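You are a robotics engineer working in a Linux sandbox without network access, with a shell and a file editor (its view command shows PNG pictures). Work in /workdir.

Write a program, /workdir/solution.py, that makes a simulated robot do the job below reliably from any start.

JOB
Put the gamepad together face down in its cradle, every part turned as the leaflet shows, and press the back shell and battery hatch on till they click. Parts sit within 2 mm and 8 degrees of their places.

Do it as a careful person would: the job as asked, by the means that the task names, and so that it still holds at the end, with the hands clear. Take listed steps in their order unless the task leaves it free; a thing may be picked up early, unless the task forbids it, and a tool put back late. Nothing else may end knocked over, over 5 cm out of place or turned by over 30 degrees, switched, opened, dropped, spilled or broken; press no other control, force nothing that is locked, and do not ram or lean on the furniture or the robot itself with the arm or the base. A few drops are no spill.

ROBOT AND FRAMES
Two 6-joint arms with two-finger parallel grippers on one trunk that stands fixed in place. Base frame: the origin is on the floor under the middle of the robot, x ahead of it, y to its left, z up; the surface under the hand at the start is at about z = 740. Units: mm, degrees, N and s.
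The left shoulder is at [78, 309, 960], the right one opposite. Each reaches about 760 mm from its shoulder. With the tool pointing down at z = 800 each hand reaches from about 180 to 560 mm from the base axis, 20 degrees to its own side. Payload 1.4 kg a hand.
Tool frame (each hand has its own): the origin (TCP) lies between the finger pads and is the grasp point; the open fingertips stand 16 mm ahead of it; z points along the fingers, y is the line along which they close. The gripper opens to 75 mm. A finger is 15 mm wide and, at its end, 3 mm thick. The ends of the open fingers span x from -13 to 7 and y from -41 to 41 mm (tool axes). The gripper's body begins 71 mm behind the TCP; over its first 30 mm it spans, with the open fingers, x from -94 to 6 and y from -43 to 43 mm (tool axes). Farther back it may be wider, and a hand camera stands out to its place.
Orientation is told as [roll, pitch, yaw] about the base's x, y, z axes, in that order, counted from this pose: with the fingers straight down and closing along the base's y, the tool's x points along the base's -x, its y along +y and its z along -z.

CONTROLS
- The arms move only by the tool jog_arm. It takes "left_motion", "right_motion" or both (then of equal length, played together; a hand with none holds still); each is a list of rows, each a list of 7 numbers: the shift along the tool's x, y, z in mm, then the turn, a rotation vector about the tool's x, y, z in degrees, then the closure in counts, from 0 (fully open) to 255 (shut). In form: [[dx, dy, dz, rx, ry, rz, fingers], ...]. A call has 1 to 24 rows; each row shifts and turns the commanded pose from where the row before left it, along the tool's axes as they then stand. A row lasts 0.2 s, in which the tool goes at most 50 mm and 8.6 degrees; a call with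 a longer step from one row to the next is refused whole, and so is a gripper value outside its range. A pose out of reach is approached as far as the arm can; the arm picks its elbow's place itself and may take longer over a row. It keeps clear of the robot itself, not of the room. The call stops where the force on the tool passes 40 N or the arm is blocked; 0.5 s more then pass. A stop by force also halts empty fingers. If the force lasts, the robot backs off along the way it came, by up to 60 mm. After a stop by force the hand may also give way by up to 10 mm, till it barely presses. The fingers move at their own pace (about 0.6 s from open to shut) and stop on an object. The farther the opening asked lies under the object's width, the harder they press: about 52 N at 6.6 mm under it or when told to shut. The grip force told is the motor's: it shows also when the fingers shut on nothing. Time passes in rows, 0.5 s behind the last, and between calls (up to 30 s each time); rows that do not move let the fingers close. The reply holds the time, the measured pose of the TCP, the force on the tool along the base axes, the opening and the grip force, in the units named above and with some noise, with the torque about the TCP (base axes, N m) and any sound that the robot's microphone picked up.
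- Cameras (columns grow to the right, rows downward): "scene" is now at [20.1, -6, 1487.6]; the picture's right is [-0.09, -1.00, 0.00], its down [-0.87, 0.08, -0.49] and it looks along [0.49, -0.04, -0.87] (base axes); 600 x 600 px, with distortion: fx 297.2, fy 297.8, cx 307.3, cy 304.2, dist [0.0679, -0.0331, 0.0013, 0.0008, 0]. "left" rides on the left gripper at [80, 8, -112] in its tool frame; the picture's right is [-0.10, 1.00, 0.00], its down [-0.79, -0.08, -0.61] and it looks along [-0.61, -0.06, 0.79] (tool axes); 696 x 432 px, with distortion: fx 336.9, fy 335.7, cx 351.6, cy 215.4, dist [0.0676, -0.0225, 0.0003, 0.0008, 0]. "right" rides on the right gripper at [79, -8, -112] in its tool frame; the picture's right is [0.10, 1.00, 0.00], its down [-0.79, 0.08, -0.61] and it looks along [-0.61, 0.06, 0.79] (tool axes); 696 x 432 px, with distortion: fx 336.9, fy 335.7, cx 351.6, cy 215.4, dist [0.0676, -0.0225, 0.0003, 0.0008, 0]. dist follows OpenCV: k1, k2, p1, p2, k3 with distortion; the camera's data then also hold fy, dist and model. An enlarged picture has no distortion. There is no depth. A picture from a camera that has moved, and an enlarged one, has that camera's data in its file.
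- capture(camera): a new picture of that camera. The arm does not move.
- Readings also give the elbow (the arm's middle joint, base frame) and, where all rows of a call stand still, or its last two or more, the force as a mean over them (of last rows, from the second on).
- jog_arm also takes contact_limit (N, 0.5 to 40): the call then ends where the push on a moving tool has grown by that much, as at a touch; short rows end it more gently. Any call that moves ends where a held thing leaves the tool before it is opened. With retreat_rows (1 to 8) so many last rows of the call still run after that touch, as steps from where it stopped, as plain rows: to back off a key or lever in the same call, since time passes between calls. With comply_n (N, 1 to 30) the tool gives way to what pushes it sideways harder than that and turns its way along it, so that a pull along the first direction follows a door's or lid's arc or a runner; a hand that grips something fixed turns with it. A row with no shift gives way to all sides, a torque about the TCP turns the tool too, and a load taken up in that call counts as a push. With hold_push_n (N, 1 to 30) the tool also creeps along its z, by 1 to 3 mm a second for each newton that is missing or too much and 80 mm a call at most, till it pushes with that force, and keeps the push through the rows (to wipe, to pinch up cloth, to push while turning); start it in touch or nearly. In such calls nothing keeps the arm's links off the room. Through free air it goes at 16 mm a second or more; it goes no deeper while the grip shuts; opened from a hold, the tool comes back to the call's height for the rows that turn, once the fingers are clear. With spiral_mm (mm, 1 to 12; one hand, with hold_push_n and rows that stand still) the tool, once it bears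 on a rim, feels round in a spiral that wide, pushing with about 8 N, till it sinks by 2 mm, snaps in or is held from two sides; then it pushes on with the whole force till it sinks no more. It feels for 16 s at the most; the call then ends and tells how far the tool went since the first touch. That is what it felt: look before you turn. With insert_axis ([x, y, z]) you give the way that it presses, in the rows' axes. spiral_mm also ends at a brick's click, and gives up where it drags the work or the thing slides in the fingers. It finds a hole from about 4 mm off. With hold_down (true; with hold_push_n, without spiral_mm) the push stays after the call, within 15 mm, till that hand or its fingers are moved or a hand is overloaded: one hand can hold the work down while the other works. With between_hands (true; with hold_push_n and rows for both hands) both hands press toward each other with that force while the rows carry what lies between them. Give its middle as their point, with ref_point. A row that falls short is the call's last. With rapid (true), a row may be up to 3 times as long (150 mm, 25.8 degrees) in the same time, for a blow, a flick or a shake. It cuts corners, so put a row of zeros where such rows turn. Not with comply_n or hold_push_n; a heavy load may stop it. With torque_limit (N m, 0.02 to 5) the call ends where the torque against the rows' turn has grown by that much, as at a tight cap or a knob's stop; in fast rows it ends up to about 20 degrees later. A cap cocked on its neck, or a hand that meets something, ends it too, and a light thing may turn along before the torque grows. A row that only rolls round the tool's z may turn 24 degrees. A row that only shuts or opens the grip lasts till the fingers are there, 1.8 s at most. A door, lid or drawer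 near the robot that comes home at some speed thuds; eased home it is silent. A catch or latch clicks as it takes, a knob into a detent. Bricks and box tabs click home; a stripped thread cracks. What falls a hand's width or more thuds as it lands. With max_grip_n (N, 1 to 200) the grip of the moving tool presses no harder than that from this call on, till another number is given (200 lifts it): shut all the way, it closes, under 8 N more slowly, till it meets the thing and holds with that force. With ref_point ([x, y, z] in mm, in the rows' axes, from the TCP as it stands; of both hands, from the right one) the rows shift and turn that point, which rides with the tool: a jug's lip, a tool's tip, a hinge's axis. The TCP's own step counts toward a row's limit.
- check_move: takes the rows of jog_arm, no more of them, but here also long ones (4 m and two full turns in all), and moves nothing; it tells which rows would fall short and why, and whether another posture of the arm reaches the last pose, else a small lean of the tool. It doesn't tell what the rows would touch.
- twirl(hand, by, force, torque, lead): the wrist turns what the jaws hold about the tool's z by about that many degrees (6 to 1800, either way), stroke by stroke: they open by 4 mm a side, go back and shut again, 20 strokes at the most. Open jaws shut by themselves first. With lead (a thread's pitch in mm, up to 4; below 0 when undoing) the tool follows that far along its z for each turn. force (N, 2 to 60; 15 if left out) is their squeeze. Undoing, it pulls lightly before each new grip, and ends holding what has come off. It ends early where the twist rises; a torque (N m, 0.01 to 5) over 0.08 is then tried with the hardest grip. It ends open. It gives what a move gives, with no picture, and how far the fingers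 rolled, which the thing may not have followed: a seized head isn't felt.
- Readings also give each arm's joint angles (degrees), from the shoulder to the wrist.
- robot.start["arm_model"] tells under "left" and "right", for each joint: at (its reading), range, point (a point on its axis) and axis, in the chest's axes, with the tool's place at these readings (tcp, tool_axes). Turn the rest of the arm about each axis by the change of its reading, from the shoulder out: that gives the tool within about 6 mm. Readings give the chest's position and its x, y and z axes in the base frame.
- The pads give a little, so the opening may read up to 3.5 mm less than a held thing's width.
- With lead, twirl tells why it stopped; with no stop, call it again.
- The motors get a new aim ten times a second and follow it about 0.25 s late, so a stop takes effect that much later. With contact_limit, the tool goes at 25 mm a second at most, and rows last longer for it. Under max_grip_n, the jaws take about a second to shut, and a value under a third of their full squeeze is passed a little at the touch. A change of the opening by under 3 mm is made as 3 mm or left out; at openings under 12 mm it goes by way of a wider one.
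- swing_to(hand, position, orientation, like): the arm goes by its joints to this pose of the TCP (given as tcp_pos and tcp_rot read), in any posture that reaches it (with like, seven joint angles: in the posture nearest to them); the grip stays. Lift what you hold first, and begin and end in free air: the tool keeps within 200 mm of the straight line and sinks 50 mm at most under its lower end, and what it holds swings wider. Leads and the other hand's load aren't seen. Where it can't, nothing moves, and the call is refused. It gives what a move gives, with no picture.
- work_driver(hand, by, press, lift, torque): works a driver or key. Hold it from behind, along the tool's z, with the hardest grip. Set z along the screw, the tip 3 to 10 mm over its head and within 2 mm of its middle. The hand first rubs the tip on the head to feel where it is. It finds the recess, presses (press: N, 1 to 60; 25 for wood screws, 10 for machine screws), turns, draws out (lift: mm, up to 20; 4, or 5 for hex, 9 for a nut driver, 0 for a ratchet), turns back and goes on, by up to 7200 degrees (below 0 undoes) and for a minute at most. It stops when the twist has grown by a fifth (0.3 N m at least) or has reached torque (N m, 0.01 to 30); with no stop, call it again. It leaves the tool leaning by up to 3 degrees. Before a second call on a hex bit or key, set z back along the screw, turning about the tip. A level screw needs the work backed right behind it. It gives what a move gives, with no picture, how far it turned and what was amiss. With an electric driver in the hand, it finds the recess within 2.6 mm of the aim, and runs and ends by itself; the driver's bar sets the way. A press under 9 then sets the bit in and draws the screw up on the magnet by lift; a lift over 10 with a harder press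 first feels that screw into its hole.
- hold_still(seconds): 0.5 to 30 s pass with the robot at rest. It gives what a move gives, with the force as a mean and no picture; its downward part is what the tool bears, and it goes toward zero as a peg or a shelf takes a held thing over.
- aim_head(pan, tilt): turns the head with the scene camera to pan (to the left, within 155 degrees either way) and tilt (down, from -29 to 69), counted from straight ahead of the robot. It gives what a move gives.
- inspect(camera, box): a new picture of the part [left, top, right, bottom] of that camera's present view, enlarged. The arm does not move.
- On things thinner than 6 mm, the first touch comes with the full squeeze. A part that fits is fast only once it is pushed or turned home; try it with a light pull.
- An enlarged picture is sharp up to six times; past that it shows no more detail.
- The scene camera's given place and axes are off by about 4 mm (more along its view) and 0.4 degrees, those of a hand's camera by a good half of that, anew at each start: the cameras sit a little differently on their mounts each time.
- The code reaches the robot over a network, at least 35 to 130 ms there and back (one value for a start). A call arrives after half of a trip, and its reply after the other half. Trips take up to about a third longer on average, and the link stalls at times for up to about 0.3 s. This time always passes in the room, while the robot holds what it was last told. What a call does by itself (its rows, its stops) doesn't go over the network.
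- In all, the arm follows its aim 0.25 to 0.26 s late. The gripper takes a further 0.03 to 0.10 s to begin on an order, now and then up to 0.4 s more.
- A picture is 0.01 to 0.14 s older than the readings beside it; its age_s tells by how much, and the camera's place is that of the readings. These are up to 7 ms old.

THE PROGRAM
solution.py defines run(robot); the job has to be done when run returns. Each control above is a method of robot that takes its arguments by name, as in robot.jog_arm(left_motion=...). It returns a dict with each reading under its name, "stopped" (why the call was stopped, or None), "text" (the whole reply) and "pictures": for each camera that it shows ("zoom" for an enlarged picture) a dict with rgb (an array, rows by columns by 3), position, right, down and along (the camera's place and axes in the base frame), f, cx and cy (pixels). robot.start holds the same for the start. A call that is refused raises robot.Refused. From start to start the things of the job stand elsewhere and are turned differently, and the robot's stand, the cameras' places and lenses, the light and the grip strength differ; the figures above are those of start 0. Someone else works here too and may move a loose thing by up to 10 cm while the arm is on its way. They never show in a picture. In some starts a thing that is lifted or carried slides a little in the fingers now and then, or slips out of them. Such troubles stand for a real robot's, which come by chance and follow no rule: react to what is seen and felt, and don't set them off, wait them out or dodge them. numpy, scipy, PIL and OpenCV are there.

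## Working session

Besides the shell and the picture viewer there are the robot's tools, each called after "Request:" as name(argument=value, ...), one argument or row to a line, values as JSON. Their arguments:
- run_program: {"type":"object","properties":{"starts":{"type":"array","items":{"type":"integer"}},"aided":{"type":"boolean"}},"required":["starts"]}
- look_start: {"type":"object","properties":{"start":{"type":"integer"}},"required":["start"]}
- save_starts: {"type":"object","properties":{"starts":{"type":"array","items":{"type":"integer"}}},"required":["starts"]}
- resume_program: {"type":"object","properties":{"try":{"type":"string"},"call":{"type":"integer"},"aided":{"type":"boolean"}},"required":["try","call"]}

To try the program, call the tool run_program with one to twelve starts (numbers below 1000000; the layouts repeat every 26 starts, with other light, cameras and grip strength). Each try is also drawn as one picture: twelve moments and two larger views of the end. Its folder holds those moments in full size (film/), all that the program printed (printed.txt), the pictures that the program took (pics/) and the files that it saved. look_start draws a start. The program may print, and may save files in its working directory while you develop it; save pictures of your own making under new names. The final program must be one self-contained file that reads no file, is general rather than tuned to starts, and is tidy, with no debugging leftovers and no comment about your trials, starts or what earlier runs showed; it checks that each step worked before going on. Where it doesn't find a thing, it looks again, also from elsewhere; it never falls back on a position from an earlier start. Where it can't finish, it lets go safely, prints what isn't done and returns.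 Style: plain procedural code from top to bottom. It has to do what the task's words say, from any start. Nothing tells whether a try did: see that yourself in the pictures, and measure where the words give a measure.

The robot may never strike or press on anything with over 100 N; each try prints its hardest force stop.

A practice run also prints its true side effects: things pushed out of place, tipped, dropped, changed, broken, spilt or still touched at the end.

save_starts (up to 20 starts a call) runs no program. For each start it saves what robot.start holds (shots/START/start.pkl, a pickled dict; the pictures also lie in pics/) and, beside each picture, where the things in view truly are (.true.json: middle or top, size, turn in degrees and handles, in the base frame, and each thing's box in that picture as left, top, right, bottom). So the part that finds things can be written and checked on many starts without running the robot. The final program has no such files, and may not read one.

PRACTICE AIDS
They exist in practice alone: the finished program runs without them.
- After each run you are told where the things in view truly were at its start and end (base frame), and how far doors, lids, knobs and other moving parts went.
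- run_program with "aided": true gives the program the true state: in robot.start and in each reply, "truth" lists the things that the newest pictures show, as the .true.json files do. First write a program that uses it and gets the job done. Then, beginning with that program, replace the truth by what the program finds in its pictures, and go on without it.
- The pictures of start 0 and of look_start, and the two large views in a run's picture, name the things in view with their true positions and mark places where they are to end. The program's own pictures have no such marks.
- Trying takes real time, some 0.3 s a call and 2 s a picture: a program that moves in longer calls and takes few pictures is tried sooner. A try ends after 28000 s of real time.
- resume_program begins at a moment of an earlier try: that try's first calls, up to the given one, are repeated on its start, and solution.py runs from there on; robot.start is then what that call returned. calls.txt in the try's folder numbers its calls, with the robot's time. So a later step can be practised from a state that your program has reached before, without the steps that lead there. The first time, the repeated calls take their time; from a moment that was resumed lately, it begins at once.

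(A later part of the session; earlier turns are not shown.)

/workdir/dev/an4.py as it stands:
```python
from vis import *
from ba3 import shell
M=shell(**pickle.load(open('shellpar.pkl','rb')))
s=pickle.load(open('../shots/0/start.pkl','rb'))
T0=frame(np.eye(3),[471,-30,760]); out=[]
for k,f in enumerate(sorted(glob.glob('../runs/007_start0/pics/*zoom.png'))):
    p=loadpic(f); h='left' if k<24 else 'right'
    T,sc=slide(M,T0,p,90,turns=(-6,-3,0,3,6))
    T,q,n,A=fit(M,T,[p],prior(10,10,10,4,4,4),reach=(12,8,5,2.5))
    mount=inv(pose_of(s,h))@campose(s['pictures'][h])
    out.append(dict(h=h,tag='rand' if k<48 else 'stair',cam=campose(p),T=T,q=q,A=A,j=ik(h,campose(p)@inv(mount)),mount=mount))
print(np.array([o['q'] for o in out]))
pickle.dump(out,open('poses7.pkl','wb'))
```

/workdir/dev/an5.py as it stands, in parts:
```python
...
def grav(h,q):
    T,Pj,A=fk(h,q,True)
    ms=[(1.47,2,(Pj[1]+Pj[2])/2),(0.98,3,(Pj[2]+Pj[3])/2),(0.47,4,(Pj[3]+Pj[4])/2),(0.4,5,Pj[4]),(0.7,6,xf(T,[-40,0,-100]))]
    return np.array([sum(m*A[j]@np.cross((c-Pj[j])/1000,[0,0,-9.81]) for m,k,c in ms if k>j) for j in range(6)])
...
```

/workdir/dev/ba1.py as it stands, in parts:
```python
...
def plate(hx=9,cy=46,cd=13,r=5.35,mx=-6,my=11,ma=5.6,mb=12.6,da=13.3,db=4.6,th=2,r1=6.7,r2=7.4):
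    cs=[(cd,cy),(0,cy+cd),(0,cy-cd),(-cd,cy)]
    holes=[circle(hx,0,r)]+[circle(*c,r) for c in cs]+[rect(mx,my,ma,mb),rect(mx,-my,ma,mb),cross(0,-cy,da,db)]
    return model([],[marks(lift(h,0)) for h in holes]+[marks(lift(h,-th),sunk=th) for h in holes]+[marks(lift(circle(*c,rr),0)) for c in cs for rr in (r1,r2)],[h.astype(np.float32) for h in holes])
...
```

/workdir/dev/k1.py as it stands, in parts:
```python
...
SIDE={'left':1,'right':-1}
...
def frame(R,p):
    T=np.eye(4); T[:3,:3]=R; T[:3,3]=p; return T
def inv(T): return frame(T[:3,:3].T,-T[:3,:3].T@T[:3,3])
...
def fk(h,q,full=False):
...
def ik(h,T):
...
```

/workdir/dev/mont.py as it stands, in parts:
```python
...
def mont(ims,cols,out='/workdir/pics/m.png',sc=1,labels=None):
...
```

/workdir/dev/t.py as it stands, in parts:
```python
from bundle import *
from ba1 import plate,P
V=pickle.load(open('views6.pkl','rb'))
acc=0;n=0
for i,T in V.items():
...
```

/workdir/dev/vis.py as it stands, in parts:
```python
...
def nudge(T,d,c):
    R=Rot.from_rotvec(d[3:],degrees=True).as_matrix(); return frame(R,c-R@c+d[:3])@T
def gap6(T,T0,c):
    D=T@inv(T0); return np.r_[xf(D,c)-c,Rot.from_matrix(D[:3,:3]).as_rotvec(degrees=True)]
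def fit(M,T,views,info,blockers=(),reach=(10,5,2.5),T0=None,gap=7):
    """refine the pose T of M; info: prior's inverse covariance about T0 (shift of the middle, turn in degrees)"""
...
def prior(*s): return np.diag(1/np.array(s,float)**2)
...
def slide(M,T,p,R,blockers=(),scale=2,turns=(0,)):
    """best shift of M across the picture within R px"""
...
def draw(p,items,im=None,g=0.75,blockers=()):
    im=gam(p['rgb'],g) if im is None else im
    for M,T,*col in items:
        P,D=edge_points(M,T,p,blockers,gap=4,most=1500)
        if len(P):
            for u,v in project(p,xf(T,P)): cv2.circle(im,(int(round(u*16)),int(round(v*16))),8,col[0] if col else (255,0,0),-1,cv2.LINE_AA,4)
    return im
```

```bash
cd /workdir/dev; python3 - <<'EOF'
s=open('an4.py').read()
s=s.replace("T0=frame","from ba1 import plate\nMp=plate(r=5.45,ma=5.5,mb=12.55,da=13.26,db=4.58,th=3,r1=6.77,r2=7.54)\nT0=frame")
s=s.replace("    T,q,n,A=fit(M,T,[p],prior(10,10,10,4,4,4),reach=(12,8,5,2.5))","""    best=None
    for a,b,dz in ((0,0,0),(2,2,0),(2,-2,0),(-2,2,0),(-2,-2,0),(0,0,6),(0,0,-6)):
        T1=slide(Mp,nudge(T,np.r_[0,0,dz,a,b,0],T[:3,3]),p,20,turns=(-1.5,0,1.5))[0]
        T1=fit(Mp,T1,[p],prior(10,10,10,4,4,4),reach=(8,5,5))[0]
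        c=fit(M,T1,[p],prior(10,10,10,4,4,4),reach=(5,3,2.5,2.5))
        if best is None or c[1]>best[1]: best=c
        if c[1]>0.62: break
    T,q,n,A=best
    if k in (50,70): mont([draw(p,[(M,T)])],1)""")
open('an4.py','w').write(s)
EOF
export OMP_NUM_THREADS=1 OPENBLAS_NUM_THREADS=1; time python3 an4.py; python3 an5.py
```

```text
[0.73 0.7  0.7  0.67 0.64 0.69 0.69 0.68 0.7  0.62 0.69 0.68 0.67 0.68 0.66 0.69 0.67 0.67 0.68 0.68 0.68 0.68 0.68 0.67 0.59 0.58 0.62 0.58 0.47 0.55 0.58 0.58 0.48 0.55 0.56 0.6  0.61 0.54 0.45
 0.54 0.54 0.57 0.57 0.55 0.6  0.45 0.56 0.56 0.62 0.6  0.61 0.61 0.61 0.61 0.61 0.61 0.61 0.61 0.61 0.61 0.61 0.61 0.61 0.6  0.6  0.6  0.6  0.61 0.61 0.6  0.61 0.61 0.62 0.61 0.61 0.61 0.62 0.62
 0.61 0.61 0.61 0.62 0.61 0.62 0.62 0.62 0.62 0.62 0.62 0.62 0.62 0.62 0.62 0.61]
left 24 [ 0.   10.93  5.32  0.34  0.01 -0.  ] [0.   1.2  0.11 0.2  0.07 0.  ]
15 off [ 0.03 -0.53  1.12  1.96 -0.99  2.98] shell [-7.89  3.92  1.25] mount [-0.35  1.19  4.08 -0.09  0.12  0.16] [] []
   rms [0.96 1.21 1.69 0.32 0.36 0.22]
21 off [ 0.01 -1.09  0.63  2.15 -1.01  2.96] shell [-8.16  4.16  1.85] mount [-0.34  0.26  4.94 -0.11  0.12  0.16] [-0.    0.03  0.07  0.38  0.43  0.39] []
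   rms [0.93 1.22 1.69 0.32 0.35 0.22]
27 off [ 0.11 -0.2   0.28 -3.61 -0.99  3.09] shell [-6.27  3.79 -0.54] mount [-0.14  0.15  4.91 -0.12  0.12  0.15] [0.   0.   0.06 0.16 0.34 0.04] [ 0.   -0.02  0.03  5.71 -0.02  0.75]
   rms [0.86 1.22 1.68 0.28 0.32 0.23]
right 23 [ 0.   10.19  5.19  0.27 -0.01 -0.  ] [0.   1.21 0.15 0.19 0.11 0.  ]
15 off [-0.88 -0.52  1.4   1.35 -1.91 -2.51] shell [-4.3  -0.54  1.56] mount [ 2.54  0.07 -2.48 -0.27 -0.04 -0.21] [] []
   rms [0.67 0.97 1.24 0.4  0.66 0.31]
21 off [-0.95 -2.61  2.72  1.79 -1.9  -2.58] shell [-6.96 -3.14  8.21] mount [ 2.41  1.41 -3.77 -0.24 -0.02 -0.19] [ 0.    0.1  -0.14  0.13  0.07  0.13] []
   rms [0.66 0.93 1.22 0.4  0.64 0.31]
27 off [-0.82 -2.12  2.59  1.67 -1.88 -2.43] shell [-7.27 -2.19  8.24] mount [ 2.46  1.71 -3.87 -0.26 -0.03 -0.2 ] [-0.    0.08 -0.18 -0.18  0.58  0.02] [ 0.   -0.24  0.29  0.22 -0.08  0.44]
   rms [0.65 0.84 1.21 0.4  0.63 0.31]
[33.42 40.25 83.65 36.02 89.75 -1.4 ] [-0.38  0.22 -0.29  0.42 -0.11 -0.22] [ 1.06 -2.67 -0.5 ]
[33.75 40.2  83.8  35.58 89.77 -1.38] [-0.38  0.31 -0.49  0.57 -0.17 -0.25] [ 1.26 -2.36 -0.32]
[34.08 40.24 83.74 35.57 89.81 -1.36] [-0.36  0.2  -0.37  0.46 -0.18 -0.26] [ 1.19 -2.24 -0.05]
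[34.49 40.23 83.71 35.69 89.86 -1.29] [-0.38  0.21 -0.39  0.44 -0.22 -0.32] [ 1.43 -2.14  0.02]
[34.74 40.3  83.38 35.96 89.9  -1.29] [-0.37  0.19 -0.47  0.54 -0.27 -0.3 ] [ 1.33 -1.95  0.44]
[34.95 40.33 83.39 35.9  89.91 -1.26] [-0.41  0.15 -0.48  0.57 -0.31 -0.34] [ 1.47 -2.1   0.77]
[34.95 40.35 83.32 35.92 89.91 -1.28] [-0.36  0.15 -0.45  0.54 -0.28 -0.31] [ 1.29 -1.86  0.66]
[34.86 40.35 83.26 36.01 89.86 -1.27] [-0.26  0.19 -0.48  0.57 -0.23 -0.3 ] [ 0.91 -1.37  0.51]
[34.65 40.3  83.23 36.13 89.82 -1.31] [-0.06  0.2  -0.4   0.5  -0.19 -0.27] [-0.1  -0.25  0.08]
[34.52 40.24 83.26 36.14 89.76 -1.35] [ 0.01  0.25 -0.42  0.49 -0.13 -0.23] [-0.32  0.14 -0.19]
[34.4  40.19 83.54 35.91 89.79 -1.4 ] [ 0.03  0.28 -0.43  0.49 -0.2  -0.2 ] [-0.57  0.42 -0.39]
[34.01 39.77 84.07 35.61 89.44 -1.8 ] [ 0.01  0.33 -0.51  0.51 -0.09 -0.2 ] [-0.02  0.22 -0.4 ]
[33.71 39.16 84.22 35.61 89.09 -2.17] [ 0.02  0.33 -0.52  0.56 -0.15 -0.19] [-0.29  0.37 -0.34]
[33.5  38.29 85.23 34.91 89.03 -2.29] [ 0.03  0.32 -0.48  0.53 -0.17 -0.21] [-0.41  0.43 -0.43]
[33.06 37.6  85.45 34.84 88.51 -2.76] [ 0.05  0.34 -0.56  0.55 -0.09 -0.2 ] [-0.13  0.55 -0.24]
[32.84 37.2  85.54 34.86 88.17 -3.02] [ 0.06  0.3  -0.51  0.54 -0.1  -0.19] [-0.29  0.51 -0.16]
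[32.83 37.14 85.74 34.74 88.18 -3.  ] [ 0.    0.26 -0.52  0.58 -0.17 -0.25] [-0.2   0.27  0.12]
[32.9  37.08 85.83 34.58 88.21 -2.99] [-0.06  0.32 -0.62  0.62 -0.18 -0.25] [0.33 0.07 0.13]
[33.13 37.12 85.8  34.59 88.27 -2.95] [-0.28  0.27 -0.61  0.63 -0.2  -0.26] [ 1.23 -1.37  0.46]
[33.2  37.16 85.79 34.57 88.29 -2.82] [-0.35  0.27 -0.69  0.72 -0.28 -0.35] [ 1.55 -1.69  0.78]
[33.32 37.23 85.67 34.6  88.39 -2.62] [-0.34  0.23 -0.65  0.72 -0.25 -0.31] [ 1.4  -1.7   0.93]
[33.66 37.68 84.75 35.15 88.68 -2.21] [-0.37  0.16 -0.5   0.57 -0.28 -0.34] [ 1.43 -1.89  0.86]
[33.98 38.43 84.58 35.18 88.97 -1.8 ] [-0.37  0.19 -0.55  0.61 -0.26 -0.33] [ 1.51 -1.92  0.78]
real	1m6.925s
user	1m5.817s
sys	0m1.076s
```

```bash
cd /workdir/dev; cat > an6.py <<'EOF'
from an5 import *
for h in SIDE:
    D=[o for o in O if o['h']==h and o['tag']=='rand']
    for a,b in zip(D,D[1:]): b['dir']=np.sign(b['j']-a['j'])
    D=[o for o in D[1:] if o['q']>0.535]
    G=np.array([grav(h,o['j']) for o in D]); Q=np.array([o['j'] for o in D]); print(h,len(D)); Qm=Q.mean(0)
    for use in ('b','bg','bgs','bgst'):
        def res(x,raw=False):
            out=[]
            S=frame(np.eye(3),np.array([470,-30,760])+x[6:9])
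            for o,g in zip(D,G):
                q=o['j']+x[:6]-x[15:21]*o['dir']+('g' in use)*x[21:27]*g+('s' in use)*x[27:33]*(o['j']-Qm)/57+('t' in use)*x[33:39]*np.tanh(g/0.03)
                C=fk(h,q)@o['mount']@nudge(np.eye(4),x[9:15],np.zeros(3))
                Tp=o['cam']@inv(C)@S; d=gap6(o['T'],Tp,o['T'][:3,3])
                out.append(d if raw==1 else ik(h,S@inv(o['T'])@o['cam']@inv(o['mount']@nudge(np.eye(4),x[9:15],np.zeros(3))))-q if raw==2 else d/[.3,.3,.3,.1,.1,.1])
            return np.array(out) if raw else np.r_[np.ravel(out),x[:6]/3,x[6:9]/[.5,.5,2],x[9:12]/2,x[12:15]/.3,x[15:]/1]
        x=least_squares(res,np.zeros(39),loss='soft_l1').x; print(use,'off',x[:6],'shell',x[6:9],'mount',x[9:15],'\n   bl',x[15:21],'grav',x[21:27],'scale',x[27:33],'tanh',x[33:]); print('   rms',res(x,True).std(0),np.median(np.abs(res(x,True)),0))
    if h=='left':
        for o,r,g in zip(D,res(x,2),G): print(o['j'].round(),o['dir'].astype(int),g[3:].round(2),r)
EOF
export OMP_NUM_THREADS=1 OPENBLAS_NUM_THREADS=1; time python3 an6.py
```

```text
left 23
b off [ 0.28  0.69 -0.35  2.27 -1.1   3.25] shell [-3.28  3.88  0.32] mount [-0.05  1.74  2.74 -0.12  0.03  0.06] 
   bl [ 0.16 -0.01 -0.2  -0.14  0.09  0.1 ] grav [0. 0. 0. 0. 0. 0.] scale [0. 0. 0. 0. 0. 0.] tanh [0. 0. 0. 0. 0. 0.]
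   rms [1.33 1.11 1.45 0.31 0.35 0.17] [0.43 0.43 0.65 0.07 0.06 0.15]
bg off [ 0.26  0.07 -3.01  2.41 -1.1   3.24] shell [-3.45  4.08  1.21] mount [ 0.1   1.65  2.82 -0.11  0.05  0.06] 
   bl [ 0.17  0.02 -0.18 -0.12  0.12  0.09] grav [ 0.    0.05  0.48  0.14 -0.41 -0.11] scale [0. 0. 0. 0. 0. 0.] tanh [0. 0. 0. 0. 0. 0.]
   rms [1.2  1.1  1.49 0.31 0.34 0.17] [0.31 0.36 0.7  0.06 0.05 0.15]
bgs off [ 0.26 -2.13 -2.46  2.34 -1.09  3.23] shell [-2.47  3.09  0.58] mount [ 0.02  2.38  1.91 -0.13  0.06  0.08] 
   bl [ 0.16  0.02 -0.16 -0.1   0.11  0.07] grav [ 0.    0.3   0.28  0.34 -0.98 -0.16] scale [-0.55 -1.53  0.22  0.3  -0.35 -0.  ] tanh [0. 0. 0. 0. 0. 0.]
   rms [1.17 1.06 1.33 0.28 0.31 0.19] [0.32 0.28 0.76 0.06 0.07 0.14]
bgst off [ 0.22 -1.61 -2.75  1.94 -1.1   3.17] shell [-2.24  2.39  0.52] mount [ 0.06  2.84  1.36 -0.13  0.05  0.07] 
   bl [ 0.17  0.03 -0.14 -0.09  0.11  0.15] grav [ 0.    0.28  0.35  0.34 -1.04 -0.02] scale [-0.83 -1.47  0.28  0.41 -0.24 -0.08] tanh [-0.   -0.16 -0.23  0.36  0.05 -1.33]
   rms [1.22 1.02 1.34 0.27 0.3  0.17] [0.42 0.3  0.76 0.08 0.06 0.09]
[-49.  35.  85.  38.  70. -21.] [-1  1 -1  1 -1 -1] [ 0.51  0.13 -0.  ] [ 0.03 -0.31  0.78 -0.72  0.04  0.13]
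[-40.  49.  56.  61.  96.  44.] [ 1  1 -1  1  1  1] [ 0.34 -0.03 -0.  ] [-0.05  0.2  -0.56  0.48 -0.1   0.01]
[-48.  50.  52.  70.  79.  68.] [-1  1 -1  1 -1  1] [ 0.17  0.11 -0.01] [-0.02 -0.16  0.45 -0.32 -0.09  0.01]
[-26.  35.  88.  41. 113.  38.] [ 1 -1  1 -1  1 -1] [ 0.37 -0.16  0.  ] [ 0.   -0.05 -0.15  0.19  0.01 -0.01]
[-33.  35.  76.  57. 100.   9.] [-1 -1 -1  1 -1 -1] [ 0.29 -0.07  0.  ] [-0.04 -0.21  0.17 -0.09 -0.04 -0.07]
[-39.  36.  83.  34.  98.  30.] [-1  1  1 -1 -1  1] [ 0.62 -0.04 -0.  ] [ 0.05 -0.1  -0.42  0.47  0.03  0.2 ]
[-46.  49.  43.  81.  81. -68.] [-1  1 -1  1 -1 -1] [0.17 0.05 0.  ] [-0.18 -0.03  0.39 -0.28 -0.28 -0.34]
[-50.  45.  52.  76.  70. -92.] [-1 -1  1 -1 -1 -1] [0.16 0.13 0.  ] [-0.12  0.15  0.05 -0.13 -0.09 -0.1 ]
[-43.  69.  27.  80.  83.  32.] [ 1  1 -1  1  1  1] [ 0.09  0.07 -0.  ] [ 0.05 -3.3   5.47 -4.06 -0.03 -0.14]
[-35.  21. 104.  29.  98.  19.] [ 1 -1  1 -1  1 -1] [ 0.59 -0.05 -0.  ] [-0.    0.13 -0.17  0.02  0.03 -0.05]
[-39.  31.  71.  60.  88. -31.] [-1  1 -1  1 -1 -1] [0.42 0.   0.  ] [-0.14 -0.2   0.34 -0.23 -0.05 -0.08]
[-33.  43.  52.  73. 103.  53.] [ 1  1 -1  1  1  1] [ 0.26 -0.08 -0.  ] [-0.16 -0.16  0.1  -0.08 -0.13 -0.19]
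[-42.  62.  39.  76.  79. -78.] [-1  1 -1  1 -1 -1] [0.08 0.06 0.  ] [ 0.08  0.15 -0.15  0.12 -0.07 -0.21]
[-43.  50.  48.  75.  86.  48.] [-1 -1  1 -1  1  1] [ 0.15  0.05 -0.  ] [-0.05  0.38 -0.7   0.54 -0.02 -0.08]
[-43.  49.  62.  61.  96.  79.] [ 1 -1  1 -1  1  1] [ 0.2  -0.02 -0.  ] [ 0.16  0.18 -0.36  0.34 -0.18  0.  ]
[-46.  21. 106.  23.  77. -22.] [-1 -1  1 -1 -1 -1] [0.68 0.08 0.  ] [ 0.05  0.02  0.37 -0.44  0.13  0.34]
[-37.  30.  77.  59.  95. -31.] [ 1  1 -1  1  1 -1] [ 0.32 -0.05  0.01] [-0.13 -0.01  0.04  0.02 -0.15 -0.16]
[-39.  52.  44.  77.  93.  47.] [-1  1 -1  1 -1  1] [ 0.16 -0.01 -0.  ] [-0.03  0.27 -0.56  0.32 -0.09 -0.11]
[-46.  53.  57.  57.  88.  39.] [-1  1  1 -1 -1 -1] [ 0.3   0.03 -0.  ] [-0.27  0.32 -0.5   0.35  0.01 -0.12]
[-46.  33.  94.  25.  71. -35.] [-1 -1  1 -1 -1 -1] [0.63 0.12 0.  ] [ 0.06 -0.05  0.31 -0.44  0.17  0.42]
[-40.  35.  81.  43.  97.  52.] [ 1  1 -1  1  1  1] [ 0.49 -0.03 -0.01] [-0.01 -0.1  -0.04  0.23  0.02  0.04]
[-43.  54.  47.  73.  83. -13.] [-1  1 -1  1 -1 -1] [ 0.12  0.05 -0.  ] [ 0.05  0.23 -0.36  0.2  -0.01 -0.28]
[-41.  47.  66.  52.  96.  39.] [ 1 -1  1 -1  1  1] [ 0.36 -0.03 -0.  ] [-0.04  0.15 -0.56  0.52 -0.03  0.1 ]
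right 19
b off [-1.11  0.22  0.53  1.53 -1.98 -2.74] shell [-1.31 -0.03 -1.47] mount [ 2.71 -0.25 -1.2  -0.16 -0.01 -0.14] 
   bl [ 0.11  0.04 -0.04  0.04  0.03  0.03] grav [0. 0. 0. 0. 0. 0.] scale [0. 0. 0. 0. 0. 0.] tanh [0. 0. 0. 0. 0. 0.]
   rms [0.77 0.58 0.75 0.24 0.21 0.17] [0.38 0.41 0.5  0.15 0.07 0.11]
bg off [-1.08 -0.25  0.19  1.6  -1.96 -2.7 ] shell [-1.67 -0.03  0.29] mount [ 2.64  0.48 -1.94 -0.13 -0.   -0.14] 
   bl [ 0.12  0.05 -0.03  0.03  0.04  0.03] grav [ 0.    0.03  0.06  0.15 -0.57 -0.  ] scale [0. 0. 0. 0. 0. 0.] tanh [0. 0. 0. 0. 0. 0.]
   rms [0.66 0.56 0.81 0.24 0.22 0.17] [0.21 0.43 0.62 0.13 0.07 0.1 ]
bgs off [-1.05 -1.93  1.63  1.27 -1.97 -2.69] shell [-2.1  -0.07 -0.47] mount [ 2.59  0.38 -1.85 -0.09  0.   -0.13] 
   bl [ 0.12  0.04 -0.03  0.02  0.04  0.05] grav [-0.    0.19 -0.17  0.74  0.36  0.07] scale [ 0.25 -1.06  0.08  0.48  0.55  0.06] tanh [0. 0. 0. 0. 0. 0.]
   rms [0.56 0.6  0.79 0.24 0.21 0.17] [0.25 0.3  0.49 0.11 0.04 0.08]
bgst off [-0.99 -1.19  2.16  1.12 -1.94 -2.62] shell [-2.73  0.03 -0.48] mount [ 2.64  0.33 -1.92 -0.09  0.01 -0.13] 
   bl [ 0.11  0.04 -0.03  0.03  0.03  0.05] grav [-0.    0.13 -0.29  0.49 -0.23  0.01] scale [ 0.32 -0.65  0.15  0.55  0.64  0.09] tanh [-0.   -0.12  0.2   0.17  0.1   0.41]
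   rms [0.46 0.55 0.77 0.23 0.2  0.16] [0.19 0.33 0.42 0.11 0.04 0.09]
real	0m19.480s
user	0m19.358s
sys	0m0.084s
```

```bash
cd /workdir; ls -la dev runs; cat dev/k1.py
```

```text
dev:
total 180
drwxr-xr-x 2 agent agent  4096 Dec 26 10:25 .
drwxr-xr-x 7 agent agent  4096 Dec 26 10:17 ..
-rw-r--r-- 1 agent agent   556 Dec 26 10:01 an1.py
-rw-r--r-- 1 agent agent   777 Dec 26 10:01 an2.py
-rw-r--r-- 1 agent agent   959 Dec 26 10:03 an3.py
-rw-r--r-- 1 agent agent  1159 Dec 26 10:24 an4.py
-rw-r--r-- 1 agent agent  1715 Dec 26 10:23 an5.py
-rw-r--r-- 1 agent agent  1428 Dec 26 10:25 an6.py
-rw-r--r-- 1 agent agent  1201 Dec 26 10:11 ba1.py
-rw-r--r-- 1 agent agent   699 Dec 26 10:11 ba2.py
-rw-r--r-- 1 agent agent  2960 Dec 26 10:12 ba3.py
-rw-r--r-- 1 agent agent  1225 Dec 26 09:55 base0.py
-rw-r--r-- 1 agent agent  2362 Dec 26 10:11 bundle.py
-rw-r--r-- 1 agent agent  4651 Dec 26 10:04 k1.py
-rw-r--r-- 1 agent agent  1342 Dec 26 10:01 kin0.py
-rw-r--r-- 1 agent agent  1122 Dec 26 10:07 mont.py
-rw-r--r-- 1 agent agent 87386 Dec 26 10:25 poses7.pkl
-rw-r--r-- 1 agent agent  1487 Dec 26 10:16 shellpar.pkl
-rw-r--r-- 1 agent agent   580 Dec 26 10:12 t.py
-rw-r--r-- 1 agent agent  1861 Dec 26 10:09 util.py
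-rw-r--r-- 1 agent agent  1742 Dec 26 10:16 views6.pkl
-rw-r--r-- 1 agent agent  7299 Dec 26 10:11 vis.py

runs:
total 76
drwxr-xr-x 19 agent agent 4096 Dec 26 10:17 .
drwxr-xr-x  7 agent agent 4096 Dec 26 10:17 ..
drwxr-xr-x  3 agent agent 4096 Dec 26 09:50 002_start1
drwxr-xr-x  4 agent agent 4096 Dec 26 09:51 003_start0
drwxr-xr-x  4 agent agent 4096 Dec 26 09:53 004_start1
drwxr-xr-x  4 agent agent 4096 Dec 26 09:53 004_start10
drwxr-xr-x  4 agent agent 4096 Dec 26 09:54 004_start11
drwxr-xr-x  4 agent agent 4096 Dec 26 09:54 004_start12
drwxr-xr-x  4 agent agent 4096 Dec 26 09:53 004_start2
drwxr-xr-x  4 agent agent 4096 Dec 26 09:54 004_start3
drwxr-xr-x  4 agent agent 4096 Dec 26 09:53 004_start4
drwxr-xr-x  4 agent agent 4096 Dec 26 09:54 004_start5
drwxr-xr-x  4 agent agent 4096 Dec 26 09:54 004_start6
drwxr-xr-x  4 agent agent 4096 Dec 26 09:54 004_start7
drwxr-xr-x  4 agent agent 4096 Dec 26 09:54 004_start8
drwxr-xr-x  4 agent agent 4096 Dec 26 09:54 004_start9
drwxr-xr-x  4 agent agent 4096 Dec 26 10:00 005_start0
drwxr-xr-x  4 agent agent 4096 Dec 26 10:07 006_start0
drwxr-xr-x  4 agent agent 4096 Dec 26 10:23 007_start0
import numpy as np, pickle, time, os, cv2
from scipy.spatial.transform import Rotation as Rot
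R0=np.diag([-1.,1,-1])
SIDE={'left':1,'right':-1}
LO=np.array([-148,-88,16,-88,2,-118.]); HI=np.array([148,118,175,88,178,118.])
def rx(a): c,s=np.cos(np.radians(a)),np.sin(np.radians(a)); return np.array([[1,0,0],[0,c,-s],[0,s,c]])
def ry(a): c,s=np.cos(np.radians(a)),np.sin(np.radians(a)); return np.array([[c,0,s],[0,1,0],[-s,0,c]])
def rz(a): c,s=np.cos(np.radians(a)),np.sin(np.radians(a)); return np.array([[c,-s,0],[s,c,0],[0,0,1]])
def frame(R,p):
    T=np.eye(4); T[:3,:3]=R; T[:3,3]=p; return T
def inv(T): return frame(T[:3,:3].T,-T[:3,:3].T@T[:3,3])
def pose_of(r,h): return frame(Rot.from_euler('xyz',r[h+'_tcp_rot'],degrees=True).as_matrix()@R0,r[h+'_tcp_pos'])
def joints_of(r,h):
    q=np.array(r[h+'_joint angles'])[[0,1,3,4,5,6]]
    if h=='left': q[0]*=-1; q[4]=180-q[4]; q[5]*=-1
    return q
def fk(h,q,full=False):
    R1=rz(q[0]); p1=np.array([60,300.*SIDE[h],960]); p2=p1+R1@[20,0,0]
    p3=p2+R1@ry(q[1])@[0,0,264]; p4=p3+R1@ry(q[1]+q[2]-90)@[245,0,60]
    R4=R1@ry(q[1]+q[2]+q[3]-180); p5=p4+R4@[0,0,-74]
    R6=R4@rx(90-q[4])@rz(-q[5]); T=frame(R6@R0,p5+R6@[-44,0,-166.3])
    if full:
        n=R1[:,1]
        return T,np.array([p1,p2,p3,p4,p5,p5]),np.array([[0,0,1],n,n,n,-R4[:,0],-R6[:,2]])
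    return T
def ik(h,T):
    R6=T[:3,:3]@R0; w=T[:3,3]-R6@[-44,0,-166.3]-[60,300.*SIDE[h],960]
    a1=np.degrees(np.arctan2(w[1],w[0])); M=rz(-a1)@R6
    f4=np.degrees(np.arctan2(M[0,2],M[2,2])); N=ry(-f4)@M
    b=np.degrees(np.arctan2(-N[1,2],N[2,2])); a6=-np.degrees(np.arctan2(-N[0,1],N[0,0]))
    v=rz(-a1)@w-[20,0,0]-ry(f4)@[0,0,-74]; D=np.hypot(v[0],v[2]); l2=np.hypot(245,60)
    c=(D*D-264**2-l2**2)/(2*264*l2)
    if abs(c)>1: return None
    bend=np.arccos(c); q2=np.degrees(np.arctan2(v[0],v[2])-np.arctan2(l2*np.sin(bend),264+l2*np.cos(bend)))
    q3=np.degrees(bend+np.arctan2(60,245))
    q=np.array([a1,q2,q3,f4+180-q2-q3,90-b,a6])
    return q if np.all(q>LO) and np.all(q<HI) else None
def tool(p,yaw,pitch): return frame(rz(yaw)@ry(-pitch)@R0,p)
def rowof(A,B,g):
    return [*map(float,A[:3,:3].T@(B[:3,3]-A[:3,3])),*map(float,Rot.from_matrix(A[:3,:3].T@B[:3,:3]).as_rotvec(degrees=True)),int(g)]
CMD={}; LOG=[]; PICS=[]; GR={'left':0,'right':0}
def strip(r): return {k:v for k,v in r.items() if k!='pictures'}
def send(robot,h,Ts,tag='',**kw):
    rows=[];A=CMD[h]
    for B in Ts: rows.append(rowof(A,B,GR[h])); A=B
    for i in range(0,len(rows),24):
        r=robot.jog_arm(**{h+'_motion':rows[i:i+24]},**kw)
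        if r['stopped'] or 'out of reach' in r['text']:
            print('STOP',tag,r['stopped'],r['text'][r['text'].find(h+'_elbow'):][:600]); A=pose_of(r,h); break
    CMD[h]=A.copy(); LOG.append(dict(h=h,cmd=A.copy(),r=strip(r),tag=tag,g=GR[h]))
    return r
def jpath(h,q0,q1,step=35,astep=7):
    n=1
    while True:
        Ts=[fk(h,q0+(q1-q0)*i/n) for i in range(n+1)]
        rows=np.array([rowof(a,b,0) for a,b in zip(Ts,Ts[1:])])
        if np.linalg.norm(rows[:,:3],axis=1).max()<=step and np.linalg.norm(rows[:,3:6],axis=1).max()<=astep: return Ts[1:]
        n+=1
def jgo(robot,h,q,tag='',settle=2,**kw):
    Ts=jpath(h,ik(h,CMD[h]),np.array(q,float)); return send(robot,h,Ts+[Ts[-1]]*settle,tag,**kw)
def campose(p): 
    u,_,vt=np.linalg.svd(np.c_[p['right'],p['down'],p['along']]); return frame(u@vt,p['position'])
def project(p,X):
    T=inv(campose(p)); Y=np.atleast_2d(X)@T[:3,:3].T+T[:3,3]; x=Y[:,:2]/Y[:,2:]
    if 'dist' in p:
        k1,k2,p1,p2,k3=p['dist']; r2=(x**2).sum(1,keepdims=True); a,b=x[:,:1],x[:,1:]
        x=x*(1+k1*r2+k2*r2**2+k3*r2**3)+np.hstack([2*p1*a*b+p2*(r2+2*a*a),p1*(r2+2*b*b)+2*p2*a*b])
    return x*[p['f'],p.get('fy',p['f'])]+[p['cx'],p['cy']]
def shot(robot,cam,box=None,tag=''):
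    if box is None: r=robot.capture(camera=cam); p=r['pictures'][cam]
    else: r=robot.inspect(camera=cam,box=[int(round(b)) for b in box]); p=r['pictures']['zoom']
    PICS.append(dict(p,cam=cam,tag=tag,box=box,r=strip(r),log={h:[e for e in LOG if e['h']==h][-1:] for h in SIDE}))
    return p
def box_at(p,X,z):
    H,W=p['rgb'].shape[:2]; u,v=project(p,X)[0]; w,h=W/z,H/z
    l=np.clip(u-w/2,0,W-w); t=np.clip(v-h/2,0,H-h); return [l,t,l+w,t+h]
def begin(robot):
    for h in SIDE: CMD[h]=pose_of(robot.start,h)
def finish(robot): pickle.dump((strip(robot.start),LOG,PICS),open('log.pkl','wb'))
def view_pose(X,yaw,pitch,dist,up=20):
    # tool pose whose camera sees X at 'up' degrees over its axis
    T=tool([0,0,0],yaw,pitch); a=np.radians(37.6-up)
    d=np.array([80,0,-112])+dist*np.array([-np.sin(a),0,np.cos(a)])
    T[:3,3]=np.array(X)-T[:3,:3]@d; return T
```

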